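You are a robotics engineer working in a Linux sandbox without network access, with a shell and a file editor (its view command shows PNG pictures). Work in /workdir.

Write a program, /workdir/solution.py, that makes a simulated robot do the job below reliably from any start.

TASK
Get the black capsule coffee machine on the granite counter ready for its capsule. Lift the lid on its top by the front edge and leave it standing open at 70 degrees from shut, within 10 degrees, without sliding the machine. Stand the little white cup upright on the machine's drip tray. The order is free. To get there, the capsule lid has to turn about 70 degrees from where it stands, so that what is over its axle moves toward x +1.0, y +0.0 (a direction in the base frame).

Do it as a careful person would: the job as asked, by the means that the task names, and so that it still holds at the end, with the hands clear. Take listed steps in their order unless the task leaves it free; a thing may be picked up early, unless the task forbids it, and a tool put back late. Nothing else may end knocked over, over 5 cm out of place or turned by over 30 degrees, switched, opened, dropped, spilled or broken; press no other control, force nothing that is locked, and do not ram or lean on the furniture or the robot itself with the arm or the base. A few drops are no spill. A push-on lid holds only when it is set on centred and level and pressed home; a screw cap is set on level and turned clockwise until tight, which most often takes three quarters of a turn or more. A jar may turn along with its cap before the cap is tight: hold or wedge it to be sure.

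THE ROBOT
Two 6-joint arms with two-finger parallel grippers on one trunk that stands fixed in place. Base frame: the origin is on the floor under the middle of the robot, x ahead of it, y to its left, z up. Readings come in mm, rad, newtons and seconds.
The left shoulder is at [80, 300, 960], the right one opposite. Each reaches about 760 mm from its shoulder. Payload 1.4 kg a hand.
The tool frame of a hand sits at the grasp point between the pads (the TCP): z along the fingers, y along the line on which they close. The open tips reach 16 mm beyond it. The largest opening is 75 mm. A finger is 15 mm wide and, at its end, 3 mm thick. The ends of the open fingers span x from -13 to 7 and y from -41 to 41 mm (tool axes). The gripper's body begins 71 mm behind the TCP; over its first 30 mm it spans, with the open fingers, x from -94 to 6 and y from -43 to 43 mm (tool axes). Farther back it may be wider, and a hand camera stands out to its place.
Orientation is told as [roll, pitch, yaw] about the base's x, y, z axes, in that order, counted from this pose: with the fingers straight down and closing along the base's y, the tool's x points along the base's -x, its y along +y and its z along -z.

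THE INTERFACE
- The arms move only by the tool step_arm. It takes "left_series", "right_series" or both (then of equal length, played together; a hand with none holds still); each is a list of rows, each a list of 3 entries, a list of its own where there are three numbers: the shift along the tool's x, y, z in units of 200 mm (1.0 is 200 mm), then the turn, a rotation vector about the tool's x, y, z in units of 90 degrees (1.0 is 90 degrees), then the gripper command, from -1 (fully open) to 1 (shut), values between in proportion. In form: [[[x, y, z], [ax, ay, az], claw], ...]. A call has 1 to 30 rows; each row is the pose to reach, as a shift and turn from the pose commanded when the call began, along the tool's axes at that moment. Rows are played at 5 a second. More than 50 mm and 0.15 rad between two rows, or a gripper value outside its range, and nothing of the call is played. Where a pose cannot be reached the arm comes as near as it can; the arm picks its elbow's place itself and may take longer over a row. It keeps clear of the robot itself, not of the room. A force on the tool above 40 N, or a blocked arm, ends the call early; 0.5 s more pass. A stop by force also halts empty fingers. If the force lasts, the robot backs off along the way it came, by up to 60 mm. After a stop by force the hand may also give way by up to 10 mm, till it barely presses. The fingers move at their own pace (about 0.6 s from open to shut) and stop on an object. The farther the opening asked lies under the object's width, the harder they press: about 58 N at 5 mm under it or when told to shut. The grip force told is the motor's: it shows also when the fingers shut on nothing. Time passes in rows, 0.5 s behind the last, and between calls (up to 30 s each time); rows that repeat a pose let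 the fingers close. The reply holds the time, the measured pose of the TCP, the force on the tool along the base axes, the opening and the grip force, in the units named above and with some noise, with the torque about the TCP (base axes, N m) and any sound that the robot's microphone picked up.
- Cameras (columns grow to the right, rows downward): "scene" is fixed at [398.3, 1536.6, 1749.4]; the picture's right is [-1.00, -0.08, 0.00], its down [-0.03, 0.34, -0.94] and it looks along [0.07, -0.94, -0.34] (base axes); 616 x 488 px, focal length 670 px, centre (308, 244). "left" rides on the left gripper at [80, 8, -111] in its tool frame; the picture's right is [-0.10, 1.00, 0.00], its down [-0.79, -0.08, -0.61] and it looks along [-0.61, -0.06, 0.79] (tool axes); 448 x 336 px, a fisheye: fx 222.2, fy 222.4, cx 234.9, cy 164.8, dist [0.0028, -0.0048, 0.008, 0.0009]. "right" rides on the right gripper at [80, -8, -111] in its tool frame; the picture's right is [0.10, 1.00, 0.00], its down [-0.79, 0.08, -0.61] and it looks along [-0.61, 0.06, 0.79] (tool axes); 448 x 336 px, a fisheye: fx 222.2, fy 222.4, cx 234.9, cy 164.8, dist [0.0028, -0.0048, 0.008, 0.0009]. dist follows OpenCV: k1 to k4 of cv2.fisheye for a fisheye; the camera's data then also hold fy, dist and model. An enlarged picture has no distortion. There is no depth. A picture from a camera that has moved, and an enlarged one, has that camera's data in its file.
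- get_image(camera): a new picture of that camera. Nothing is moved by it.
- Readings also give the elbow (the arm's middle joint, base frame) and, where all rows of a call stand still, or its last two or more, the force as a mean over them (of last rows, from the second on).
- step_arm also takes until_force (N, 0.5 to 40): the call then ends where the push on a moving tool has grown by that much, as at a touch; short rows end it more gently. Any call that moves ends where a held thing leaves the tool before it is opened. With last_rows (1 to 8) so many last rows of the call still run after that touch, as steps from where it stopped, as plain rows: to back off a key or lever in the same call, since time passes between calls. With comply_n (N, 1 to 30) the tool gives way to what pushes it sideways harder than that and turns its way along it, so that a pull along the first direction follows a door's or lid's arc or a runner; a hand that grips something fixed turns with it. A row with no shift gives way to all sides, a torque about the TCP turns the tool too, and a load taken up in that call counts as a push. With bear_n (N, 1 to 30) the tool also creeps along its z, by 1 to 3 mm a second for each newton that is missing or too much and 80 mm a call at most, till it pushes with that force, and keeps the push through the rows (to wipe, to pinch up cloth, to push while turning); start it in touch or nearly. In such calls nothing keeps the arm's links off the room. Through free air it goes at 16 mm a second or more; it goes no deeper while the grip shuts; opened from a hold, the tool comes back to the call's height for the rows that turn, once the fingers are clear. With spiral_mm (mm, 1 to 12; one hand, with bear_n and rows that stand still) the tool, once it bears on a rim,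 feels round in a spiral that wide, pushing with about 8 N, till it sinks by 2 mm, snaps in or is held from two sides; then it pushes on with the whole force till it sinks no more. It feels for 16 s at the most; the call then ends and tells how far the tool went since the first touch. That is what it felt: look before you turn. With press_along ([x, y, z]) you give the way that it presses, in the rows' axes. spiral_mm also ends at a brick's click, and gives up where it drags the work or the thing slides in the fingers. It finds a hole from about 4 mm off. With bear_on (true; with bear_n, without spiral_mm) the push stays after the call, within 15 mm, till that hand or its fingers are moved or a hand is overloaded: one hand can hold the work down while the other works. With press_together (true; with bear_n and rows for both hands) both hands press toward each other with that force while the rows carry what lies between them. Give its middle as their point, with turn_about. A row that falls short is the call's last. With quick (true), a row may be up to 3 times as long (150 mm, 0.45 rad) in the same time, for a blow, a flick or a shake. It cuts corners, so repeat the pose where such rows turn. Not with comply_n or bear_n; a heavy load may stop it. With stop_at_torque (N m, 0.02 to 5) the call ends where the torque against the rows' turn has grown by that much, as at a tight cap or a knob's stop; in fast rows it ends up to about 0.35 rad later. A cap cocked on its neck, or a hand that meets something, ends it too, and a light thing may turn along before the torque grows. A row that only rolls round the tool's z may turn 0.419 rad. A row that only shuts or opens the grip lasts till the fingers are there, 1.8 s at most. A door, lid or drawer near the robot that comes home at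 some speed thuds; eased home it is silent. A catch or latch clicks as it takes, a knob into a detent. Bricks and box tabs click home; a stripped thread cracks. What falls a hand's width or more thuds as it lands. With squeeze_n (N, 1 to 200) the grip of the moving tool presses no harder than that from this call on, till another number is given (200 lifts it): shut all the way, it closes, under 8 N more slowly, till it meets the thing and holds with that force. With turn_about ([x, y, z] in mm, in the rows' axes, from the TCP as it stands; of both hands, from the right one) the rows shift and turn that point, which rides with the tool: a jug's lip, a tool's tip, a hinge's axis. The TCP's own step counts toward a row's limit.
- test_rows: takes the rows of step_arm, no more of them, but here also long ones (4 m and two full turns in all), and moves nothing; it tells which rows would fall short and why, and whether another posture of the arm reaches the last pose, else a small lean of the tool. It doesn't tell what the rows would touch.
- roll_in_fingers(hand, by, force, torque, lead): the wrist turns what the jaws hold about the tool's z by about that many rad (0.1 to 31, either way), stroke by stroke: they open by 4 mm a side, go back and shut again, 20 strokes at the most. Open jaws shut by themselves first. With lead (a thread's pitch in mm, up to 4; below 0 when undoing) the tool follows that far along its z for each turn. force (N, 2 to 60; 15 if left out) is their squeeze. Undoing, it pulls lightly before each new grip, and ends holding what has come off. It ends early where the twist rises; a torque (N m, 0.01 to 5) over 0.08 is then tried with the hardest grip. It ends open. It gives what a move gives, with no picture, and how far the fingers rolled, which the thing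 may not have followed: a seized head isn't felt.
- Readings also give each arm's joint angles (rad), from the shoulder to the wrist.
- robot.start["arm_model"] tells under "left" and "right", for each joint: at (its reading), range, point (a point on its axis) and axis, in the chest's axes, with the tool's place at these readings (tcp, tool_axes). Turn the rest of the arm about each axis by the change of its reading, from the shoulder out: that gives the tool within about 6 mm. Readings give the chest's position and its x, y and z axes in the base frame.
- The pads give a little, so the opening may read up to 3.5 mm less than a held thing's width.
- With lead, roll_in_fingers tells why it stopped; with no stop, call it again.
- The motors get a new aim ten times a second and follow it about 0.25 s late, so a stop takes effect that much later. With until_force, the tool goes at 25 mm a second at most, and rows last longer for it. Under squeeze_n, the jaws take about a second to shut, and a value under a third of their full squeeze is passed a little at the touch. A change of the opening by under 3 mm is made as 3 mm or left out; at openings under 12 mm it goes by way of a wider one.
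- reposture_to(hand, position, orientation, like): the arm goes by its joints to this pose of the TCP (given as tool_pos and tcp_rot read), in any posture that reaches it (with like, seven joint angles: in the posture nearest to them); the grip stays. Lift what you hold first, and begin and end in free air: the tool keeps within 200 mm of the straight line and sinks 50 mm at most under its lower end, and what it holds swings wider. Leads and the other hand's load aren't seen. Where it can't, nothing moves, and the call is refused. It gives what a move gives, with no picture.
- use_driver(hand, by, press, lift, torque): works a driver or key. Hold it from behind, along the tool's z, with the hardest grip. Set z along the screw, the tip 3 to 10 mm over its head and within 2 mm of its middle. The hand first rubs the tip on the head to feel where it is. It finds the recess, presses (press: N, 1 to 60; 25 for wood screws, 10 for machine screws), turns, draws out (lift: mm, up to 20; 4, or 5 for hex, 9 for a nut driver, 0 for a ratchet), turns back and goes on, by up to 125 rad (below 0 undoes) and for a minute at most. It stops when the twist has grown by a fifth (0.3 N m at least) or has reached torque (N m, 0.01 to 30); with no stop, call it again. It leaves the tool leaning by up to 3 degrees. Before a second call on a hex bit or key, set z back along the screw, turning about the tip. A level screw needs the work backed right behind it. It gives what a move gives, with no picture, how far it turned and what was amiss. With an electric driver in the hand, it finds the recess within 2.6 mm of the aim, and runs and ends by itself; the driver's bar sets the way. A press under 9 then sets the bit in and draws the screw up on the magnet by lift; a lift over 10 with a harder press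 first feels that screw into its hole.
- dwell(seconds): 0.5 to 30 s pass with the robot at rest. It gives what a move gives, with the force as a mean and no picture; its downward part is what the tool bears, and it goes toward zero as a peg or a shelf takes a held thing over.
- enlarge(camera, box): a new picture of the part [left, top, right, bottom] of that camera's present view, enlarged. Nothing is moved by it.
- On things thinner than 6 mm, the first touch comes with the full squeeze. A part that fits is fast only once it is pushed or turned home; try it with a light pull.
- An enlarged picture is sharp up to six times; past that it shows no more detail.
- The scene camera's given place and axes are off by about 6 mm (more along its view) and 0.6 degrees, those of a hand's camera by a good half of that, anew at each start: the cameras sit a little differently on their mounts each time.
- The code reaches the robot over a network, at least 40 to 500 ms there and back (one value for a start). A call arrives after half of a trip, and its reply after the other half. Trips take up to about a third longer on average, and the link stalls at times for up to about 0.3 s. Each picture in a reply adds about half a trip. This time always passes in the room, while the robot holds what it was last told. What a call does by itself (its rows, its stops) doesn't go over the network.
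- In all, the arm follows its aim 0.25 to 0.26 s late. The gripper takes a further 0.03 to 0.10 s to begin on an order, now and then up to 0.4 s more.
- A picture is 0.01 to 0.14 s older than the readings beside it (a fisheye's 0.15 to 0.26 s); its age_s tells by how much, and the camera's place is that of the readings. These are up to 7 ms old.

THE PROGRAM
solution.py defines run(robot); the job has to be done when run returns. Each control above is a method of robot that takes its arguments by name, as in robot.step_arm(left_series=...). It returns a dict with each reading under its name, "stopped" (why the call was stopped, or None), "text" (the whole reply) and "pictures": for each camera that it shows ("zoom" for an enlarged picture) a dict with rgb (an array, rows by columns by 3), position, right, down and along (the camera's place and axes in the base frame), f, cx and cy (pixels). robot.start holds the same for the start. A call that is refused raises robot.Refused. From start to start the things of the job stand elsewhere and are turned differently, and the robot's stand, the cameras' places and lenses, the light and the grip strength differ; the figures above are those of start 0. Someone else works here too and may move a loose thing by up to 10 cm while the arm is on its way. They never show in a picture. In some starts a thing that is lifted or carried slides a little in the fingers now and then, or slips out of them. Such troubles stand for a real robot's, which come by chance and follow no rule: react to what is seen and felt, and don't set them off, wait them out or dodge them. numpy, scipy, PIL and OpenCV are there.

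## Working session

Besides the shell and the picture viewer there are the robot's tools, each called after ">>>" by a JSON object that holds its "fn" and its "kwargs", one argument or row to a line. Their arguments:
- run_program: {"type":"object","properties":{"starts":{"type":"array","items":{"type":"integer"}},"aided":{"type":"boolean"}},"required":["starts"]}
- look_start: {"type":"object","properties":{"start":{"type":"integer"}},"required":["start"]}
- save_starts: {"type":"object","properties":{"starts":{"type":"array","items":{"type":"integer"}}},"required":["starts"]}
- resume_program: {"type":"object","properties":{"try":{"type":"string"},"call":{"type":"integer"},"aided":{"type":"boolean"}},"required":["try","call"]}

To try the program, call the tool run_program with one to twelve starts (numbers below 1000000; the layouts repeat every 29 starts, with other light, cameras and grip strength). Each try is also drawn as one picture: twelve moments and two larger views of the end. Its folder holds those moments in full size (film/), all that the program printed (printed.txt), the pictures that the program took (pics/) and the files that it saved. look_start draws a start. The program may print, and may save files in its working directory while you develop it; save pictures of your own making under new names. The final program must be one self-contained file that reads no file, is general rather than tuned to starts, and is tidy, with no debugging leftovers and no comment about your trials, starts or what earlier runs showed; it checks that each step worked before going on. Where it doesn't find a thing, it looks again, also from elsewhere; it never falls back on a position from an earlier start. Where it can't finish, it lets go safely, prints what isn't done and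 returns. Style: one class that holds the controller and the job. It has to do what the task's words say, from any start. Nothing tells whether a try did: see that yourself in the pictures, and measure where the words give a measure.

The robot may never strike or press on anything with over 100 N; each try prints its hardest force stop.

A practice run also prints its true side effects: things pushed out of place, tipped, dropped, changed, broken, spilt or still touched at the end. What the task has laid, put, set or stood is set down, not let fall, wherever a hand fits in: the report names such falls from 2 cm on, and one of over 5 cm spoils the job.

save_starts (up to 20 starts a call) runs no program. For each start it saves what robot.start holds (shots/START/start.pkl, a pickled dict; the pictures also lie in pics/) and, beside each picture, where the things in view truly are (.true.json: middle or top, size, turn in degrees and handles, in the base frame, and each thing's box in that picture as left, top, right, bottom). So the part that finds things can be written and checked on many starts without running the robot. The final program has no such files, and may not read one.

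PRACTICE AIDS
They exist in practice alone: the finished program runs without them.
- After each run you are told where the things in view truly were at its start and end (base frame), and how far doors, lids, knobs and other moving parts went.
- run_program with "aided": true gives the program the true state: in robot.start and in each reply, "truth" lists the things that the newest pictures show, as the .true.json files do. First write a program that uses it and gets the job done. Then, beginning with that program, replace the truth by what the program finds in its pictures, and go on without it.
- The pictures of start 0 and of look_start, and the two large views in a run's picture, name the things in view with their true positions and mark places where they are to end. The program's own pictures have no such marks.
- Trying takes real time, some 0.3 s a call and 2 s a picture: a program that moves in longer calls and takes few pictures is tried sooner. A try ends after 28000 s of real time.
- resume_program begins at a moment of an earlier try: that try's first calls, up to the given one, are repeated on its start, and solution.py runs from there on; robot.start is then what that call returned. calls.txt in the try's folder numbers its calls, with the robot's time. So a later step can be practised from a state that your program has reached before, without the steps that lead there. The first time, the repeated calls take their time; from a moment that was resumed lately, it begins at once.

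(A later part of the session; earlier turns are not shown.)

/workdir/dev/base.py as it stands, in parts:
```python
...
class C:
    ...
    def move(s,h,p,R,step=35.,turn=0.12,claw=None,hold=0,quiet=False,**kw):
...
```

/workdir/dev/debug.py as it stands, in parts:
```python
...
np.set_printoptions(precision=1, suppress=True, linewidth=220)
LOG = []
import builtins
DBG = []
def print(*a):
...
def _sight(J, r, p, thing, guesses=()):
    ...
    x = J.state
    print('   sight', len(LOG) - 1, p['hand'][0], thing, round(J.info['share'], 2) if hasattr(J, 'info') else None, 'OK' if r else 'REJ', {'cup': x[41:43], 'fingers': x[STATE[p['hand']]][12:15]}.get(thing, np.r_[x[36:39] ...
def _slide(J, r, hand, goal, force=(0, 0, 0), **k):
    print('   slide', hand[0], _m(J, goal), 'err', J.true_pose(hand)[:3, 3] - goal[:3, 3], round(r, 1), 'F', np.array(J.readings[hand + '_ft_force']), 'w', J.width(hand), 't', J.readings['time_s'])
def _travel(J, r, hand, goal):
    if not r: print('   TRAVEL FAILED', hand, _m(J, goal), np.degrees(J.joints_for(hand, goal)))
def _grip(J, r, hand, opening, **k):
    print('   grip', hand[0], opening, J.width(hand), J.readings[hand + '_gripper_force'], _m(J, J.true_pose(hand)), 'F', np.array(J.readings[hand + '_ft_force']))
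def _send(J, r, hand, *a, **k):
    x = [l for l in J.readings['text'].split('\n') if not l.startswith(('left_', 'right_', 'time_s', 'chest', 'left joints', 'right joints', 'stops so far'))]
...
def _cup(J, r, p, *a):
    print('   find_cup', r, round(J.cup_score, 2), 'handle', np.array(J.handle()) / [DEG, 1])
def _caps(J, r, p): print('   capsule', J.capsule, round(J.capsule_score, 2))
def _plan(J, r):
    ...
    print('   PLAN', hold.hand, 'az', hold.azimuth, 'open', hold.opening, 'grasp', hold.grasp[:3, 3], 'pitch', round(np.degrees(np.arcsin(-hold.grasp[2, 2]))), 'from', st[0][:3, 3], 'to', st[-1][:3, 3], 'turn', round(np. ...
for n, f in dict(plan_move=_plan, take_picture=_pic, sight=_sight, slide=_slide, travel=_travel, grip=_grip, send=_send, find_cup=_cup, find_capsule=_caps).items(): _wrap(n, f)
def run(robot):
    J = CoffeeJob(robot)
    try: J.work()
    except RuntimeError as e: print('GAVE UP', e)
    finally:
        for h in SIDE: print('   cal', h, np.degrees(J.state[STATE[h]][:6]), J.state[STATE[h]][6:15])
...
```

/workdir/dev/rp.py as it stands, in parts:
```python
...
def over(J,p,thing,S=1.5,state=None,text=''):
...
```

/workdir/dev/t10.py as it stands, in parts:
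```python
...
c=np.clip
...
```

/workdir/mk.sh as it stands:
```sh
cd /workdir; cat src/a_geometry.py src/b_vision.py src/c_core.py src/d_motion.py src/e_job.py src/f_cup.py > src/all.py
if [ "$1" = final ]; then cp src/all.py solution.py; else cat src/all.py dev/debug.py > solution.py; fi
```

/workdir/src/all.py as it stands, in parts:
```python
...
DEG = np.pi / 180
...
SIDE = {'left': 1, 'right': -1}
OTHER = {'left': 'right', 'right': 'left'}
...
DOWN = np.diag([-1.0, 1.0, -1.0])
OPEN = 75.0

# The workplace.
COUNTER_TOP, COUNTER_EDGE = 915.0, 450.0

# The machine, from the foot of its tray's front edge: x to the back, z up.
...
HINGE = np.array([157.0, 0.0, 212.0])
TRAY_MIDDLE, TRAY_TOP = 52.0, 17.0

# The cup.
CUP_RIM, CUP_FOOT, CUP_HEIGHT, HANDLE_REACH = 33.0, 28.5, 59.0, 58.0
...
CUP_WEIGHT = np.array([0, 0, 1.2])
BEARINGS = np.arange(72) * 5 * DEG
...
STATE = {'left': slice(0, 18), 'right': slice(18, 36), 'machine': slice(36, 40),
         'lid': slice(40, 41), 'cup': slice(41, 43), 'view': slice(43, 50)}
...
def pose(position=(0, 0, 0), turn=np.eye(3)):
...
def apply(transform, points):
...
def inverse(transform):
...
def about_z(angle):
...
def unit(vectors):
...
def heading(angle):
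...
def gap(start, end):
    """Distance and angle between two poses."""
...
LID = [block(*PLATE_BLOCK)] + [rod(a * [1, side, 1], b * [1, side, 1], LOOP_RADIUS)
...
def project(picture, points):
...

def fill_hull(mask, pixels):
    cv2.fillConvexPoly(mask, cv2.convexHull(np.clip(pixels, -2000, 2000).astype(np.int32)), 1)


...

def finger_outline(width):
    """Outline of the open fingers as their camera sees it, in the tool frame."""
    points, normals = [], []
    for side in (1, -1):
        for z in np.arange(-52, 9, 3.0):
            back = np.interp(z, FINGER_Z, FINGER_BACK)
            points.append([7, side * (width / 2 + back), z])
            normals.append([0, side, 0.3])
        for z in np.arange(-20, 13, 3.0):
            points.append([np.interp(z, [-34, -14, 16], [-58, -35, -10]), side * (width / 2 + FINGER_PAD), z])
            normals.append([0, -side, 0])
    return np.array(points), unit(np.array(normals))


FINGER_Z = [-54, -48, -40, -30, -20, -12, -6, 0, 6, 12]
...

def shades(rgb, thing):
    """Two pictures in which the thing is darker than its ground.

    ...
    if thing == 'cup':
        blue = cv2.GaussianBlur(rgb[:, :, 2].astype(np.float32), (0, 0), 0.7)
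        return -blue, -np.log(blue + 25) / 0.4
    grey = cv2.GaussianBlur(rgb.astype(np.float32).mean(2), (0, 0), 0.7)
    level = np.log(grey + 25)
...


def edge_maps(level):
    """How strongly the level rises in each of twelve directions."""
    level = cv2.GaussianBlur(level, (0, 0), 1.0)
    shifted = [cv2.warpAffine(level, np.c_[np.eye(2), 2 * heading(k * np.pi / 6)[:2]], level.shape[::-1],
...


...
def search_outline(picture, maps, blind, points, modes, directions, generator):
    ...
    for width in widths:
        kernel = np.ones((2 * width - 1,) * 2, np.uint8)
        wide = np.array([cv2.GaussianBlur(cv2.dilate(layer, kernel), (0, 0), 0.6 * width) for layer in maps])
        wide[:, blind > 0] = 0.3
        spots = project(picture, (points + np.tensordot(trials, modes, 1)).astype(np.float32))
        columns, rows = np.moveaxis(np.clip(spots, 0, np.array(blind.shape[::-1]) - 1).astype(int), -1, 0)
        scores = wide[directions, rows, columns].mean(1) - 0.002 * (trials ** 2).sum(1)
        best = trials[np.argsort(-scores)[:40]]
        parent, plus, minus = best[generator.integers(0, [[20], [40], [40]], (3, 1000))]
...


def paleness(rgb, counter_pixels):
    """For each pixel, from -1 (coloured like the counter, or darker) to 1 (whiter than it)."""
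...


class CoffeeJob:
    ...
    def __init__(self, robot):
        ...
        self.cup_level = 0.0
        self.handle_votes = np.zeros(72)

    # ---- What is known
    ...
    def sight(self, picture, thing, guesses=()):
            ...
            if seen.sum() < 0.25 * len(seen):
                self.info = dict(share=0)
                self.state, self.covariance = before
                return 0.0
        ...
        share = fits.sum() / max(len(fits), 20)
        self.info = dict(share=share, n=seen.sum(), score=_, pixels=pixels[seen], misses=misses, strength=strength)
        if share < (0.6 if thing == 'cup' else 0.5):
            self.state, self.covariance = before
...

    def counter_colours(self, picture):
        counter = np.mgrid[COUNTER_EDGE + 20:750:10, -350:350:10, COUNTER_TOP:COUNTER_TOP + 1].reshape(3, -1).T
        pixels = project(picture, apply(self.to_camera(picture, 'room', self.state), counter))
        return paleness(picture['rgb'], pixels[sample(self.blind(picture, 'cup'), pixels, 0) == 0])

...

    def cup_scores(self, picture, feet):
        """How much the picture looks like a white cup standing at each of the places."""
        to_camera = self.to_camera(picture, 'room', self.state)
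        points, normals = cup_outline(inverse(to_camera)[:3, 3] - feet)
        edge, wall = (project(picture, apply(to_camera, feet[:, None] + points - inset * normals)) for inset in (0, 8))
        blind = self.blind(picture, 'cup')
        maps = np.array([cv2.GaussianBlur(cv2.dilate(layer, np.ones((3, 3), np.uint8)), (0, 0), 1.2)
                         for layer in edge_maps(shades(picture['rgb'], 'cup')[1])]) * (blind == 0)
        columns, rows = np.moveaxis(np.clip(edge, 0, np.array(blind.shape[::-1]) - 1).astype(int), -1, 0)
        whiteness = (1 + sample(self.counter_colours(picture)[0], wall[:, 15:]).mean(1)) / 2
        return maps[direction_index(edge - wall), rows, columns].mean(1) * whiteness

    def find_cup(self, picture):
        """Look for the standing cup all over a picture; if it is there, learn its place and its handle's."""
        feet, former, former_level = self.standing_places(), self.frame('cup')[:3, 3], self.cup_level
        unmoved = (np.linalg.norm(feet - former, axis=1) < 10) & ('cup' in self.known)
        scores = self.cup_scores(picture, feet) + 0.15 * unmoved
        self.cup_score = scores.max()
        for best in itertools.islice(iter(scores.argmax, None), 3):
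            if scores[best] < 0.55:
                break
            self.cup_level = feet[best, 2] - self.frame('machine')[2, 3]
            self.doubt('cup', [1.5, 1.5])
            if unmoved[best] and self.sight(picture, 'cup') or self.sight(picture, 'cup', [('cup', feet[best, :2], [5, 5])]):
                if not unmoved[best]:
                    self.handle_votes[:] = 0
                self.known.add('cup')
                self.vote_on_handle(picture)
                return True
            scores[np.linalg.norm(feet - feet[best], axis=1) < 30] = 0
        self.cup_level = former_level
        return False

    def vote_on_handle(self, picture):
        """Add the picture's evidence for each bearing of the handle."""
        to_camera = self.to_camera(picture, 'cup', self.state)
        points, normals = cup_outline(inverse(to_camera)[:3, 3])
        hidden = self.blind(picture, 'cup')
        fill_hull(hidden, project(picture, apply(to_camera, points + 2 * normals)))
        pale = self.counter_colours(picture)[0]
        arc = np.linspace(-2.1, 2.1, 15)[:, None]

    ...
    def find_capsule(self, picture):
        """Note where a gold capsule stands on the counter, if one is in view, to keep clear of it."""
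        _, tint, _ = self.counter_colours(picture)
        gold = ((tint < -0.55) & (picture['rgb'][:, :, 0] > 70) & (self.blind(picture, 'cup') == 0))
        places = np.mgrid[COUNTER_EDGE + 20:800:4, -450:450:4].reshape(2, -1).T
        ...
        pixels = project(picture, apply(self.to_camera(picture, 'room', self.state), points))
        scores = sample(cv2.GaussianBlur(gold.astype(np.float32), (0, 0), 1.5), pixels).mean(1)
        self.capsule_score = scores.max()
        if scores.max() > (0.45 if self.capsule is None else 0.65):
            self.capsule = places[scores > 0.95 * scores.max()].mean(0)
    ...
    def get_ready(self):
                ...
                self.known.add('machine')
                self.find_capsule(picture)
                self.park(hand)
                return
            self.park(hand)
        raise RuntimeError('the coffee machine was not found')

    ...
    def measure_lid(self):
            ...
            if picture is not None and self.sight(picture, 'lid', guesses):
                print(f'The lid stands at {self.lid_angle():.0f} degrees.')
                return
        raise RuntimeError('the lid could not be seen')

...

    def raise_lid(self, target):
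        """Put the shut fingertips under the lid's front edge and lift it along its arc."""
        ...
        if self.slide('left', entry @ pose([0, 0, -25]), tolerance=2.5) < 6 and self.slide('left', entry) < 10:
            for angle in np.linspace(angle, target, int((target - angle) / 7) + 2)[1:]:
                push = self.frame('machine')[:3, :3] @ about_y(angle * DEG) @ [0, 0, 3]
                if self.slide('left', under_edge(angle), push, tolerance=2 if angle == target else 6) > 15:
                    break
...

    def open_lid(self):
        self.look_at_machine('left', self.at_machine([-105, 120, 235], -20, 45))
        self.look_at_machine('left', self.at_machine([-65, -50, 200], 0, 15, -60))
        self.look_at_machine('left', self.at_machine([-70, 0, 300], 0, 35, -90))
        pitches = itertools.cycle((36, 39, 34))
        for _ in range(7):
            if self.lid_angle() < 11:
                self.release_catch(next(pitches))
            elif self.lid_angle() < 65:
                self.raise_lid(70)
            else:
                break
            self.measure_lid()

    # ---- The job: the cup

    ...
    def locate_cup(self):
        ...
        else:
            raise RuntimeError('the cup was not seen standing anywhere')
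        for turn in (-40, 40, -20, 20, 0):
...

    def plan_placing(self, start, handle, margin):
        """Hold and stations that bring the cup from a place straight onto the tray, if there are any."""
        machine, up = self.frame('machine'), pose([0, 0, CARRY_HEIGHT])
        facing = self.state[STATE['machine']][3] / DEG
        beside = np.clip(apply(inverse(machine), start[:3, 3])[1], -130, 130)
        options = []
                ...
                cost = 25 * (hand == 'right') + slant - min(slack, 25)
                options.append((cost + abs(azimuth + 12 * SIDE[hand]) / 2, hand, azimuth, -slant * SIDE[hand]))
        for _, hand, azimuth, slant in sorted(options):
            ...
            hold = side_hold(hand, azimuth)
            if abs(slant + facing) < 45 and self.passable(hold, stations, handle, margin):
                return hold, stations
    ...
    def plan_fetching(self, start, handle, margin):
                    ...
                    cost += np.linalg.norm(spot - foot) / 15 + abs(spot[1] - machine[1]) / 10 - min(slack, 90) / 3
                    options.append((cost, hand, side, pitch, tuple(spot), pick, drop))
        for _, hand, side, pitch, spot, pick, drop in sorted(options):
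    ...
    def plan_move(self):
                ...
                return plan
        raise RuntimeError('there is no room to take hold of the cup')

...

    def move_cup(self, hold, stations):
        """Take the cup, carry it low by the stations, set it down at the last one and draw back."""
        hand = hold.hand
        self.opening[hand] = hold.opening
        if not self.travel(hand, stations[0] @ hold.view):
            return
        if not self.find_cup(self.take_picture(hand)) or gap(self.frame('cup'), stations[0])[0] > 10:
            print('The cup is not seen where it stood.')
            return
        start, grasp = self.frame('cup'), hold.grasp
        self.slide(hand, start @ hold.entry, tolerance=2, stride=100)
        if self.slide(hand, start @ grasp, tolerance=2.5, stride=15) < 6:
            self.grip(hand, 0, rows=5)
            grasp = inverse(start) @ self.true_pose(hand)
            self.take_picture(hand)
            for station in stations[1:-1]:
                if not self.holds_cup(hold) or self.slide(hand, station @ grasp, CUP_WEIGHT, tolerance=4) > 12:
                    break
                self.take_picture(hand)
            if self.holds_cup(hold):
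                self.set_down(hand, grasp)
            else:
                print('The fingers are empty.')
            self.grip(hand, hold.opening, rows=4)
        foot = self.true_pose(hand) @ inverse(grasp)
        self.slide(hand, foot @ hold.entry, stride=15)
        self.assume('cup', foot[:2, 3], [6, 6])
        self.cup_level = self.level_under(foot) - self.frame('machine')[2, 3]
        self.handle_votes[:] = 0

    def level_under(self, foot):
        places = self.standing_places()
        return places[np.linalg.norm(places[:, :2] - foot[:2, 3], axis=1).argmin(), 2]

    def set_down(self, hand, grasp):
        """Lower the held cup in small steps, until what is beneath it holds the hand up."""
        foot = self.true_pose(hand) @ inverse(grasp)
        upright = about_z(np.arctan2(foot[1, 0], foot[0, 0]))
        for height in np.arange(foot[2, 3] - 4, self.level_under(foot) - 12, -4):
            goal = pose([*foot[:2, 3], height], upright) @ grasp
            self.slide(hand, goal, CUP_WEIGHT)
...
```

```bash
cd /workdir; cat >> dev/t10.py <<'E'
f=lambda E,o,t,b,s:E[:,0]*(np.minimum(c((s-.1)/.6,0,1)+c((t-.05)/.3,0,1),1)*c((b+.1)/.25,0,1)).mean(1)
S=[(f(o['E'].astype('f4'),0,*np.moveaxis(o['F'].astype('f4'),-1,0)),o['d']) for o in D]
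for lo,hi in ((15,30),(30,50),(50,75),(75,110)): print(lo,hi,[round(float(np.mean(np.concatenate([s[(d>lo)&(d<hi)] for s,d in S])>t)),3) for t in (.25,.3,.35)])
E
python dev/t10.py | tail -4; awk '/PLAN/{f=1} f' runs/029_start19/dbg.txt | grep -E "PLAN|grip|slide|stopped|empty|pic| cup " | cut -c1-150 | head -64
```

```text
15 30 [0.355, 0.235, 0.159]
30 50 [0.111, 0.057, 0.024]
50 75 [0.052, 0.02, 0.007]
75 110 [0.016, 0.006, 0.003]
   PLAN right az 40 open 34 grasp [ 16.8 -22.4  53. ] pitch 42 from [ 532.5 -182.3  915.7] to [522.   61.2 915.7] turn -40 handle [215.   17.5]
   sight 11 r cup 1.0 OK [ 531.1 -180.8]
   PLAN right az 40 open 34 grasp [ 16.8 -22.4  53. ] pitch 42 from [ 531.1 -180.8  915.7] to [522.   60.7 915.7] turn -40 handle [215.   17.5]
   sight 12 r cup 0.98 OK [ 531.3 -181.1]
   slide r [  37.9 -409.6   85. ] err [-1.   1.6 -0.3] 1.9 F [-0.7 -1.4  0.6] w 34.0 t 124.0
   slide r [  44.4 -404.1   53. ] err [ 0.4  0.7 -1.4] 1.6 F [ 0.3 -0.2  0.9] w 34.0 t 126.5
   grip r 0 8.8 57.3 [  45.2 -403.9   51.5] F [ 0.4 -1.3  2.6]
   pic 13
   slide r [  45.  -403.7   65.7] err [ 1.2 -0.3  2. ] 2.3 F [ 5.9 -0.5 -0.2] w 8.6 t 131.8
   pic 14
   slide r [  16.9 -168.5   65.7] err [-2.3 -0.3 -0.1] 2.3 F [-7.9 -8.5 -4.7] w 8.3 t 143.5
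   pic 15
   slide r [  14.5 -169.1   61.3] err [-0.6 -1.5 -4.9] 5.2 F [ 5.   3.6 -0.4] w 8.3 t 144.8
   slide r [  14.5 -169.1   57.3] err [ 0.6 -0.1 -0.8] 1.0 F [ 0.5  1.1 -1. ] w 7.6 t 145.8
   slide r [  14.5 -169.1   53.3] err [-0.3  0.5  2.4] 2.4 F [5.1 4.4 0.2] w 7.4 t 146.7
   slide r [  14.5 -169.1   49.3] err [1.5 0.5 5.6] 5.8 F [-1.3 -1.   1.6] w 7.4 t 147.7
   grip r 34 33.5 0.0 [  16.9 -168.1   53.5] F [-0.8  0.6  0.9]
   slide r [   7.2 -168.    86.9] err [0.5 0.8 1.5] 1.8 F [ 3.4  2.5 -1.1] w 33.5 t 151.9
   sight 16 r cup 0.92 OK [527.8  63.7]
   sight 17 r cup 1.0 OK [528.1  63.2]
   sight 18 r cup 0.96 OK [528.   62.2]
   PLAN left az -10 open 75.0 grasp [-4.9  0.9 42. ] pitch 12 from [528.   62.2 916. ] to [551.2 200.7 933. ] turn 10 handle [170.   21.4]
   sight 20 l cup 0.98 OK [528.6  62.9]
   PLAN left az -10 open 75.0 grasp [-4.9  0.9 42. ] pitch 12 from [528.6  62.9 915.8] to [552.4 200.3 932.8] turn 10 handle [170.   23.1]
   sight 21 l cup 0.98 OK [528.9  64.4]
   slide l [ -32.  -126.2   54. ] err [-0.1 -0.6 -0.8] 1.0 F [-0.2  0.3  1.5] w 74.8 t 185.8
   slide l [  20.3 -135.1   42. ] err [-1.6 -0.7 -0.2] 1.8 F [-3.7  2.   0.8] w 74.8 t 189.4
   grip l 0 64.2 57.0 [  19.1 -135.8   42.3] F [-4.8  1.3 -0.3]
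   pic 22
   slide l [  18.8 -137.3   56.2] err [ 0.1 -0.1  1.3] 1.3 F [ 2.2 -1.4  1.4] w 65.0 t 194.8
   pic 23
The left arm stopped early: stopped in row 2 (left hand): the held thing left the tool; the commanded pose is now the measured one
   TEXT ['stopped in row 2 (left hand): the held thing left the tool; the commanded pose is now the measured one']
   slide l [  30.  -130.9   73.2] err [1.7 1.6 4.5] inf F [-0.1  0.3  0. ] w 0.0 t 198.6
The fingers are empty.
   grip l 75.0 75.0 0.1 [  31.8 -129.2   77.6] F [-1.   1.   1.2]
   slide l [ -20.3 -128.5   88.7] err [-0.4  0.7  0.1] 0.8 F [ 4.3 -3.3 -1.8] w 75.0 t 204.2
   sight 24 r cup 0.96 OK [548.5  66.7]
   PLAN left az -15 open 75.0 grasp [-4.8  1.3 42. ] pitch 12 from [548.5  66.7 915.9] to [551.6 200.8 932.9] turn 15 handle [165.   10.2]
   sight 26 l cup 0.92 OK [547.6  66.5]
   PLAN left az -15 open 75.0 grasp [-4.8  1.3 42. ] pitch 12 from [547.6  66.5 915.8] to [551.7 200.8 932.8] turn 15 handle [165.   10.2]
   sight 27 l cup 0.96 OK [548.   67.5]
   slide l [ -11.4 -118.5   54. ] err [-0.5 -0.8  0.1] 0.9 F [-2.6  1.2  0.5] w 75.0 t 236.7
   slide l [  39.9 -132.1   42. ] err [ 1.2 -0.5 -0.1] 1.3 F [-5.5  1.9  0.1] w 75.0 t 240.4
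   grip l 0 64.6 57.0 [  41.  -132.7   42. ] F [-3.1  0.   0.3]
   pic 28
   slide l [  40.6 -133.8   55.9] err [-0.9  0.9  0.8] 1.5 F [ 4.7 -2.5 -2.8] w 64.6 t 244.8
   pic 29
   slide l [  32.3 -130.4   72.9] err [ 0.6 -0.8  2.8] 3.0 F [-5.   4.1 -1.5] w 64.6 t 248.1
   pic 30
   slide l [36.3 -0.4 74.9] err [-1.   0.5 -2.2] 2.4 F [ 3.6 -1.9 -1.7] w 64.6 t 254.8
   pic 31
   slide l [44.3 -0.4 68.9] err [-0.8 -1.1 -1.3] 1.9 F [-4.4  0.7 -0.9] w 64.6 t 256.3
   pic 32
   slide l [43.2 -1.4 63.6] err [-0.3 -0.9  1. ] 1.4 F [-2.4  0.8  2.1] w 64.6 t 257.6
   slide l [43.2 -1.4 59.6] err [-0.2  0.1 -0.4] 0.5 F [0.2 0.2 1. ] w 64.6 t 258.5
   slide l [43.2 -1.4 55.6] err [0.4 0.1 2. ] 2.1 F [0.1 0.1 1.9] w 64.6 t 259.5
   slide l [43.2 -1.4 51.6] err [ 1.3 -0.5  5.7] 5.9 F [-2.6  0.9  2.5] w 64.6 t 260.4
   grip l 75.0 75.0 0.1 [44.8 -2.1 58.4] F [-0.1 -1.   2.1]
   slide l [-9.7 -1.8 69.3] err [0.  0.7 1.3] 1.5 F [ 4.  -1.1 -1.7] w 75.0 t 265.6
   sight 33 l cup 0.9 OK [551.  199.5]
```

```bash
cd /workdir; python - <<'E'
p='src/b_vision.py'; s=open(p).read()
s=s[:s.index("def paleness")]+'''def unlike_granite(rgb, counter_pixels):
    """How much less warm, how much brighter in blue and how much smoother than the counter each pixel is."""
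    colour = np.log(blur(rgb, 0.8) + 10)
    grey = colour.mean(2)
    grain = np.log(np.sqrt(blur((grey - blur(grey, 2.0)) ** 2, 1.5)) + 0.003)
    return [layer - np.median(sample(layer, counter_pixels))
            for layer in (colour[:, :, 2] - colour[:, :, 0], colour[:, :, 2], -grain)]
'''
s=s.replace('''def fill_hull(''','''def blur(image, sigma):
    return cv2.GaussianBlur(image.astype(np.float32), (0, 0), sigma)


def widen(maps, width):
    """Edge maps that also answer some pixels away from an edge."""
    kernel = np.ones((2 * width - 1,) * 2, np.uint8)
    return np.array([blur(cv2.dilate(layer, kernel), 0.6 * width) for layer in maps])


def look_up(maps, directions, pixels):
    columns, rows = np.moveaxis(np.clip(pixels, 0, np.array(maps.shape[:0:-1]) - 1).astype(int), -1, 0)
    return maps[directions, rows, columns]


def fill_hull(''')
s=s.replace("cv2.GaussianBlur(rgb[:, :, 2].astype(np.float32), (0, 0), 0.7)","blur(rgb[:, :, 2], 0.7)").replace("cv2.GaussianBlur(rgb.astype(np.float32).mean(2), (0, 0), 0.7)","blur(rgb.mean(2), 0.7)").replace("cv2.GaussianBlur(level, (0, 0), 1.0)","blur(level, 1.0)")
s=s.replace('''        kernel = np.ones((2 * width - 1,) * 2, np.uint8)
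        wide = np.array([cv2.GaussianBlur(cv2.dilate(layer, kernel), (0, 0), 0.6 * width) for layer in maps])
''','''        wide = widen(maps, width)
''').replace('''        columns, rows = np.moveaxis(np.clip(spots, 0, np.array(blind.shape[::-1]) - 1).astype(int), -1, 0)
        scores = wide[directions, rows, columns].mean(1) - 0.002 * (trials ** 2).sum(1)
''','''        scores = look_up(wide, directions, spots).mean(1) - 0.002 * (trials ** 2).sum(1)
''')
a=s.index("def finger_outline"); b=s.index("def shades")
s=s[:a]+'''def finger_outline(width):
    """Outline of the open fingers as their camera sees it, in the tool frame."""
    points, normals = [], []
    for side in (1, -1):
        for z in np.arange(-52, 9, 3.0):
            points.append([7, side * (width / 2 + np.interp(z, *FINGER_THICKNESS)), z])
            normals.append([0, side, 0.3])
        for z in np.arange(-20, 13, 3.0):
            points.append([np.interp(z, *FINGER_TOP), side * width / 2, z])
            normals.append([0, -side, 0])
    return np.array(points), unit(np.array(normals))


'''+s[b:]
open(p,'w').write(s)

p='src/a_geometry.py'; s=open(p).read()
s=s.replace("OPEN = 75.0\n","""OPEN = 75.0
# A finger's shape along the tool's z.
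FINGER_THICKNESS = [-54, -48, -40, -30, -20, -12, -6, 0, 6, 12], [22.1, 19.8, 16.4, 12.2, 8.2, 5.6, 4.5, 3.5, 2.4, 1.3]
FINGER_TOP = [-34, -14, 16], [-58, -35, -10]
""")
open(p,'w').write(s)

p='src/c_core.py'; s=open(p).read()
s=s.replace("                self.info = dict(share=0)\n","").replace("        self.info = dict(share=share, n=seen.sum(), score=_, pixels=pixels[seen], misses=misses, strength=strength)\n","")
s=s.replace("def counter_colours(self, picture):","def surface_cues(self, picture):").replace("return paleness(picture","return unlike_granite(picture")
a=s.index("    def cup_scores"); b=s.index("    def vote_on_handle")
s=s[:a]+'''    def cup_scores(self, picture, feet):
        """How much the picture looks like a smooth white cup standing at each of the places, from 0 to 1."""
        to_camera = self.to_camera(picture, 'room', self.state)
        eyes = inverse(to_camera)[:3, 3] - feet
        points, normals = cup_outline(eyes)
        facing = np.arctan2(eyes[:, 1:2], eyes[:, :1]) + np.repeat(np.linspace(-0.85, 0.85, 6), 3)
        front = heading(facing) * (CUP_FOOT + CUP_RIM) / 2 + np.tile([14, 28, 42], 6)[:, None] * [0, 0, 1]
        edge, inside, wall = (project(picture, apply(to_camera, feet[:, None] + part))
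                              for part in (points, points - 8 * normals, front))
        maps = widen(edge_maps(shades(picture['rgb'], 'cup')[1]), 2) * (self.blind(picture, 'cup') == 0)
        tint, blue, smooth = self.surface_cues(picture)
        china = np.minimum(np.clip((smooth - 0.1) / 0.6, 0, 1) + np.clip((tint - 0.05) / 0.3, 0, 1), 1)
        china *= np.clip((blue + 0.1) / 0.25, 0, 1)
        return look_up(maps, direction_index(edge - inside), edge).mean(1) * sample(china, wall).mean(1)

    def find_cup(self, picture):
        """Look for the standing cup all over a picture; if it is there, learn its place and its handle's."""
        feet, former_level = self.standing_places(), self.cup_level
        unmoved = (np.linalg.norm(feet - self.frame('cup')[:3, 3], axis=1) < 10) & ('cup' in self.known)
        scores = self.cup_scores(picture, feet) + 0.1 * unmoved
        for _ in range(3):
            best = scores.argmax()
            if scores[best] < 0.45:
                break
            self.cup_level = feet[best, 2] - self.frame('machine')[2, 3]
            self.doubt('cup', [1.5, 1.5])
            stayed = unmoved[best] and self.sight(picture, 'cup')
            if stayed or self.sight(picture, 'cup', [('cup', feet[best, :2], [5, 5])]):
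                if not unmoved[best]:
                    self.handle_votes[:] = 0
                self.known.add('cup')
                self.vote_on_handle(picture)
                return True
            scores[np.linalg.norm(feet - feet[best], axis=1) < 30] = 0
        self.cup_level = former_level
        return False

    def cup_stands_at(self, picture, foot):
        """Whether the cup is still at a place; where it is too faint to be fitted, a rough likeness will do."""
        if self.find_cup(picture):
            return np.linalg.norm(self.frame('cup')[:3, 3] - foot) < 10
        return self.cup_scores(picture, foot + 4 * heading(BEARINGS[::9])).max() > 0.3

'''+s[b:]
s=s.replace("        pale = self.counter_colours(picture)[0]\n","""        tint, blue, _ = self.surface_cues(picture)
        pale = np.clip(np.minimum((tint - 0.15) / 0.1, (blue - 0.12) / 0.15), -1, 1)
""")
s=s.replace("        _, tint, _ = self.counter_colours(picture)\n        gold = ((tint < -0.55) & (picture['rgb'][:, :, 0] > 70) & (self.blind(picture, 'cup') == 0))","        tint = self.surface_cues(picture)[0]\n        gold = (tint < -0.55) & (picture['rgb'][:, :, 0] > 70) & (self.blind(picture, 'cup') == 0)")
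s=s.replace("cv2.GaussianBlur(gold.astype(np.float32), (0, 0), 1.5)","blur(gold, 1.5)").replace("        self.capsule_score = scores.max()\n","")
s=s.replace("        self.handle_votes = np.zeros(72)\n","        self.handle_votes = np.zeros(len(BEARINGS))\n        self.setbacks = 0\n")
open(p,'w').write(s)

p='src/e_job.py'; s=open(p).read()
s=s[:s.index("    def open_lid")]+'''    def open_lid(self):
        """Bring the lid to its angle from wherever it stands, measuring it after every move."""
        pitches = itertools.cycle((36, 39, 34))
        for _ in range(8):
            self.measure_lid()
            if self.lid_angle() > LID_GOAL - 5:
                return
            if self.lid_angle() > 11:
                self.raise_lid()
            else:
                for view in (([-105, 120, 235], -20, 45), ([-65, -50, 200], 0, 15, -60), ([-70, 0, 300], 0, 35, -82)):
                    self.look_at_machine('left', self.at_machine(*view))
                self.release_catch(next(pitches))
        raise RuntimeError('it could not be lifted far enough')
'''
s=s.replace("def raise_lid(self, target):","def raise_lid(self):").replace("np.linspace(angle, target, int((target - angle) / 7) + 2)","np.linspace(angle, LID_GOAL, int((LID_GOAL - angle) / 7) + 2)").replace("angle == target","angle == LID_GOAL")
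s=s.replace("raise RuntimeError('the lid could not be seen')","raise RuntimeError('it could not be seen')")
s=s.replace("""                self.find_capsule(picture)
                self.park(hand)
""","""                self.find_capsule(picture)
                self.look_at_machine('left', self.at_machine([-105, 120, 235], -20, 45))
""")
s=s.replace("(([-105, 120, 235], -20, 45), ([-65, -50, 200], 0, 15, -60), ([-70, 0, 300], 0, 35, -82))","(([-65, -50, 200], 0, 15, -60), ([-70, 0, 300], 0, 35, -82))")
s=s.replace("            self.park(hand)\n        raise RuntimeError('the coffee","        raise RuntimeError('the coffee")
open(p,'w').write(s)
p='src/a_geometry.py'; s=open(p).read()
s=s.replace("TRAY_MIDDLE, TRAY_TOP = 52.0, 17.0\n","TRAY_MIDDLE, TRAY_TOP = 52.0, 17.0\nLID_GOAL = 70.0\n")
open(p,'w').write(s)

p='src/f_cup.py'; s=open(p).read()
s=s.replace("""            if abs(slant + facing) < 45 and self.passable""","""            if self.passable""").replace("        facing = self.state[STATE['machine']][3] / DEG\n","")
s=s.replace("options.append((cost + abs(azimuth + 12 * SIDE[hand]) / 2, hand, azimuth, -slant * SIDE[hand]))","cost += abs(azimuth + 12 * SIDE[hand]) / 2 + self.whim(hand, azimuth)\n                options.append((cost, hand, azimuth, -slant * SIDE[hand]))")
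s=s.replace("options.append((cost, hand, side, pitch, tuple(spot), pick, drop))","options.append((cost + self.whim(hand, pick), hand, side, pitch, tuple(spot), pick, drop))")
s=s.replace("    def plan_placing(self","""    def whim(self, hand, azimuth):
        \"\"\"A cost that grows and shifts with each setback, so that the same way is not tried over and over.\"\"\"
        return 8 * self.setbacks * np.sin(azimuth / 12 + 2.4 * self.setbacks + SIDE[hand])

    def plan_placing(self""")
s=s.replace("raise RuntimeError('the cup was not seen standing anywhere')","raise RuntimeError('it was not seen standing anywhere')").replace("'there is no room to take hold of the cup'","'there is no room to take hold of it'")
s=s[:s.index("    def move_cup")]+'''    def move_cup(self, hold, stations):
        """Take the cup and carry it by the stations; True if it was set down at the last one."""
        hand = hold.hand
        self.park(OTHER[hand])
        self.opening[hand] = hold.opening
        if not self.travel(hand, stations[0] @ hold.view):
            return False
        if not self.cup_stands_at(self.take_picture(hand), stations[0][:3, 3]):
            print('The cup is no longer where it stood.')
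            return False
        start, grasp = self.frame('cup'), hold.grasp
        if self.slide(hand, start @ hold.entry, tolerance=2, stride=100) > 6:
            return False
        try:
            if self.slide(hand, start @ grasp, tolerance=2.5, stride=15) > 6:
                return False
            self.grip(hand, 0, rows=5)
            grasp = inverse(start) @ self.true_pose(hand)
            return self.carry(hold, grasp, stations[1:-1])
        finally:
            self.let_go(hold, grasp)

    def carry(self, hold, grasp, stations):
        """Bring the held cup to the last station or, if it meets something, back to the first."""
        for reached, station in enumerate(stations):
            arrived = self.holds_cup(hold) and self.slide(hold.hand, station @ grasp, CUP_WEIGHT, tolerance=4) < 12
            if not self.holds_cup(hold):
                print('The fingers do not hold the cup.')
                return False
            if not arrived:
                for former in reversed(stations[:reached]):
                    self.slide(hold.hand, former @ grasp, CUP_WEIGHT)
                return False
        return True

    def level_under(self, foot):
        places = self.standing_places()
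        return places[np.linalg.norm(places[:, :2] - foot[:2, 3], axis=1).argmin(), 2]

    def let_go(self, hold, grasp):
        """Lower the cup in small steps until it holds the hand up, then open and draw back."""
        hand = hold.hand
        foot = self.true_pose(hand) @ inverse(grasp)
        level, upright = self.level_under(foot), about_z(np.arctan2(foot[1, 0], foot[0, 0]))
        if self.holds_cup(hold):
            for height in np.arange(foot[2, 3] - 4, level - 12, -4):
                goal = pose([*foot[:2, 3], height], upright) @ grasp
                self.slide(hand, goal, CUP_WEIGHT)
                if self.true_pose(hand)[2, 3] > goal[2, 3] + 4.5:
                    break
        self.grip(hand, hold.opening, rows=4)
        foot = self.true_pose(hand) @ inverse(grasp)
        self.slide(hand, foot @ hold.entry, stride=15)
        self.assume('cup', foot[:2, 3], [6, 6])
        self.cup_level = level - self.frame('machine')[2, 3]
        self.handle_votes[:] = 0

    def place_cup(self):
        """Look, plan and move, until the cup is seen standing in the middle of the tray."""
        for _ in range(12):
            self.locate_cup()
            if self.cup_on_tray():
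                return
            hold, stations = self.plan_move()
            if self.level_under(stations[-1]) > self.frame('machine')[2, 3] + TRAY_TOP / 2:
                self.look_at_machine(hold.hand, self.at_machine([-80, 0, 130], -10 * SIDE[hold.hand], 35))
            self.look_for_cup(hold.hand, stations[0][:3, 3], hold.azimuth)
            if self.handle()[1] < 6 - 2 * self.setbacks or not self.move_cup(*self.plan_move()):
                self.setbacks += 1
        raise RuntimeError('it did not come to stand there')

    # ---- The job as a whole

    def attempt(self, step):
        """Carry out a step; returns what kept it from being done, or None."""
        try:
            step()
        except (RuntimeError, self.robot.Refused) as trouble:
            return str(trouble)
        return None

    def withdraw(self):
        for hand in SIDE:
            self.park(hand)

    def work(self):
        lid_trouble = cup_trouble = self.attempt(self.get_ready)
        if 'machine' in self.known:
            stood = self.frame('machine')
            self.attempt(self.open_lid)
            cup_trouble = self.attempt(self.place_cup)
            lid_trouble = self.attempt(self.open_lid)
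            if gap(stood, self.frame('machine'))[0] > 20:
                print('Not as asked: the machine has slid.')
        self.attempt(self.withdraw)
        print(f'Not done: opening the lid ({lid_trouble}).' if lid_trouble else
              f'The lid stands open at {self.lid_angle():.0f} degrees.')
        print(f'Not done: standing the cup on the tray ({cup_trouble}).' if cup_trouble else
              'The cup stands on the drip tray.')


def run(robot):
    CoffeeJob(robot).work()
'''
open(p,'w').write(s)
p='src/e_job.py'; s=open(p).read()
s=s.replace("                print(f'The lid stands at {self.lid_angle():.0f} degrees.')\n","")
open(p,'w').write(s)

p='dev/debug.py'; s=open(p).read()
s=s.replace("round(J.info['share'], 2) if hasattr(J, 'info') else None, 'OK' if r else 'REJ'","round(r, 2), 'OK' if r else 'REJ'")
s=s.replace("round(J.cup_score, 2)","round(float(J.cup_scores(p, J.frame('cup')[None, :3, 3])[0]), 2)").replace("print('   capsule', J.capsule, round(J.capsule_score, 2))","print('   capsule', J.capsule)")
s=s.replace("""    try: J.work()
    except RuntimeError as e: print('GAVE UP', e)
""","""    try: J.work()
""")
s=s.replace("for n, f in dict(plan_move=_plan,","""def _ml(J, r): print('   LID', round(J.lid_angle(), 1))
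def _sa(J, r, *a): print('   stands_at', r)
for n, f in dict(measure_lid=_ml, cup_stands_at=_sa, plan_move=_plan,""")
s=s.replace("'w', J.width(hand), 't', J.readings['time_s'])\n","'w', J.width(hand), 't', J.readings['time_s'])\n    if force is CUP_WEIGHT and k.get('tolerance') == 4 and PICS: J.take_picture(hand)\n").replace("LOG = []\n","LOG = []\nPICS = True\n")
s=s.replace("def _grip(J, r, hand, opening, **k):\n","def _grip(J, r, hand, opening, **k):\n    if opening == 0 and PICS: J.take_picture(hand)\n")
open(p,'w').write(s)
E
sh mk.sh; python -c "import solution"; python dev/p1.py | grep -cE "m12"; awk 'length>120' src/all.py; sed -n '/def measure_lid/,/def release_catch/p' src/e_job.py
cat > dev/sum.py <<'E'
# one line per try from dbg.txt
import sys,glob,re
for d in sorted(glob.glob(f'/workdir/runs/{sys.argv[1]}_start*'),key=lambda d:(d.split('/')[-1][:3],int(d.split('start')[1]))):
    try: T=open(d+'/dbg.txt').read()
    except Exception: print(d,'no dbg'); continue
    print(d.split('/')[-1],'lid',re.findall(r'LID (\S+)',T),'grips',[(h,w) for h,w in re.findall(r'grip (\w) 0 (\S+)',T)],'rej',re.findall(r'sight (\d+ \w \w+) \S+ REJ',T),'pics',len(re.findall('sight',T)),[l[:60] for l in T.split('\n') if l and not l.startswith('   ') and not l.startswith(('The lid stands open','The cup stands on'))]+re.findall('TRAVEL FAILED.{30}',T))
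E
```

```text
29
    def measure_lid(self):
        """Measure how far the lid stands open, from a slanting view."""
        self.doubt('machine', [2, 2, 0, 0.4 * DEG])
        guesses = [('lid', angle * DEG, [6 * DEG]) for angle in range(2, 76, 10)]
        for position, azimuth, pitch in (([-50, -45, 255], 12, 10), ([-60, -90, 290], 25, 20), ([-50, 0, 225], 0, 5)):
            picture = self.look('left', self.at_machine(position, azimuth, pitch, -90))
            if picture is not None and self.sight(picture, 'lid', guesses):
                return
        raise RuntimeError('it could not be seen')

    def release_catch(self, pitch):
```

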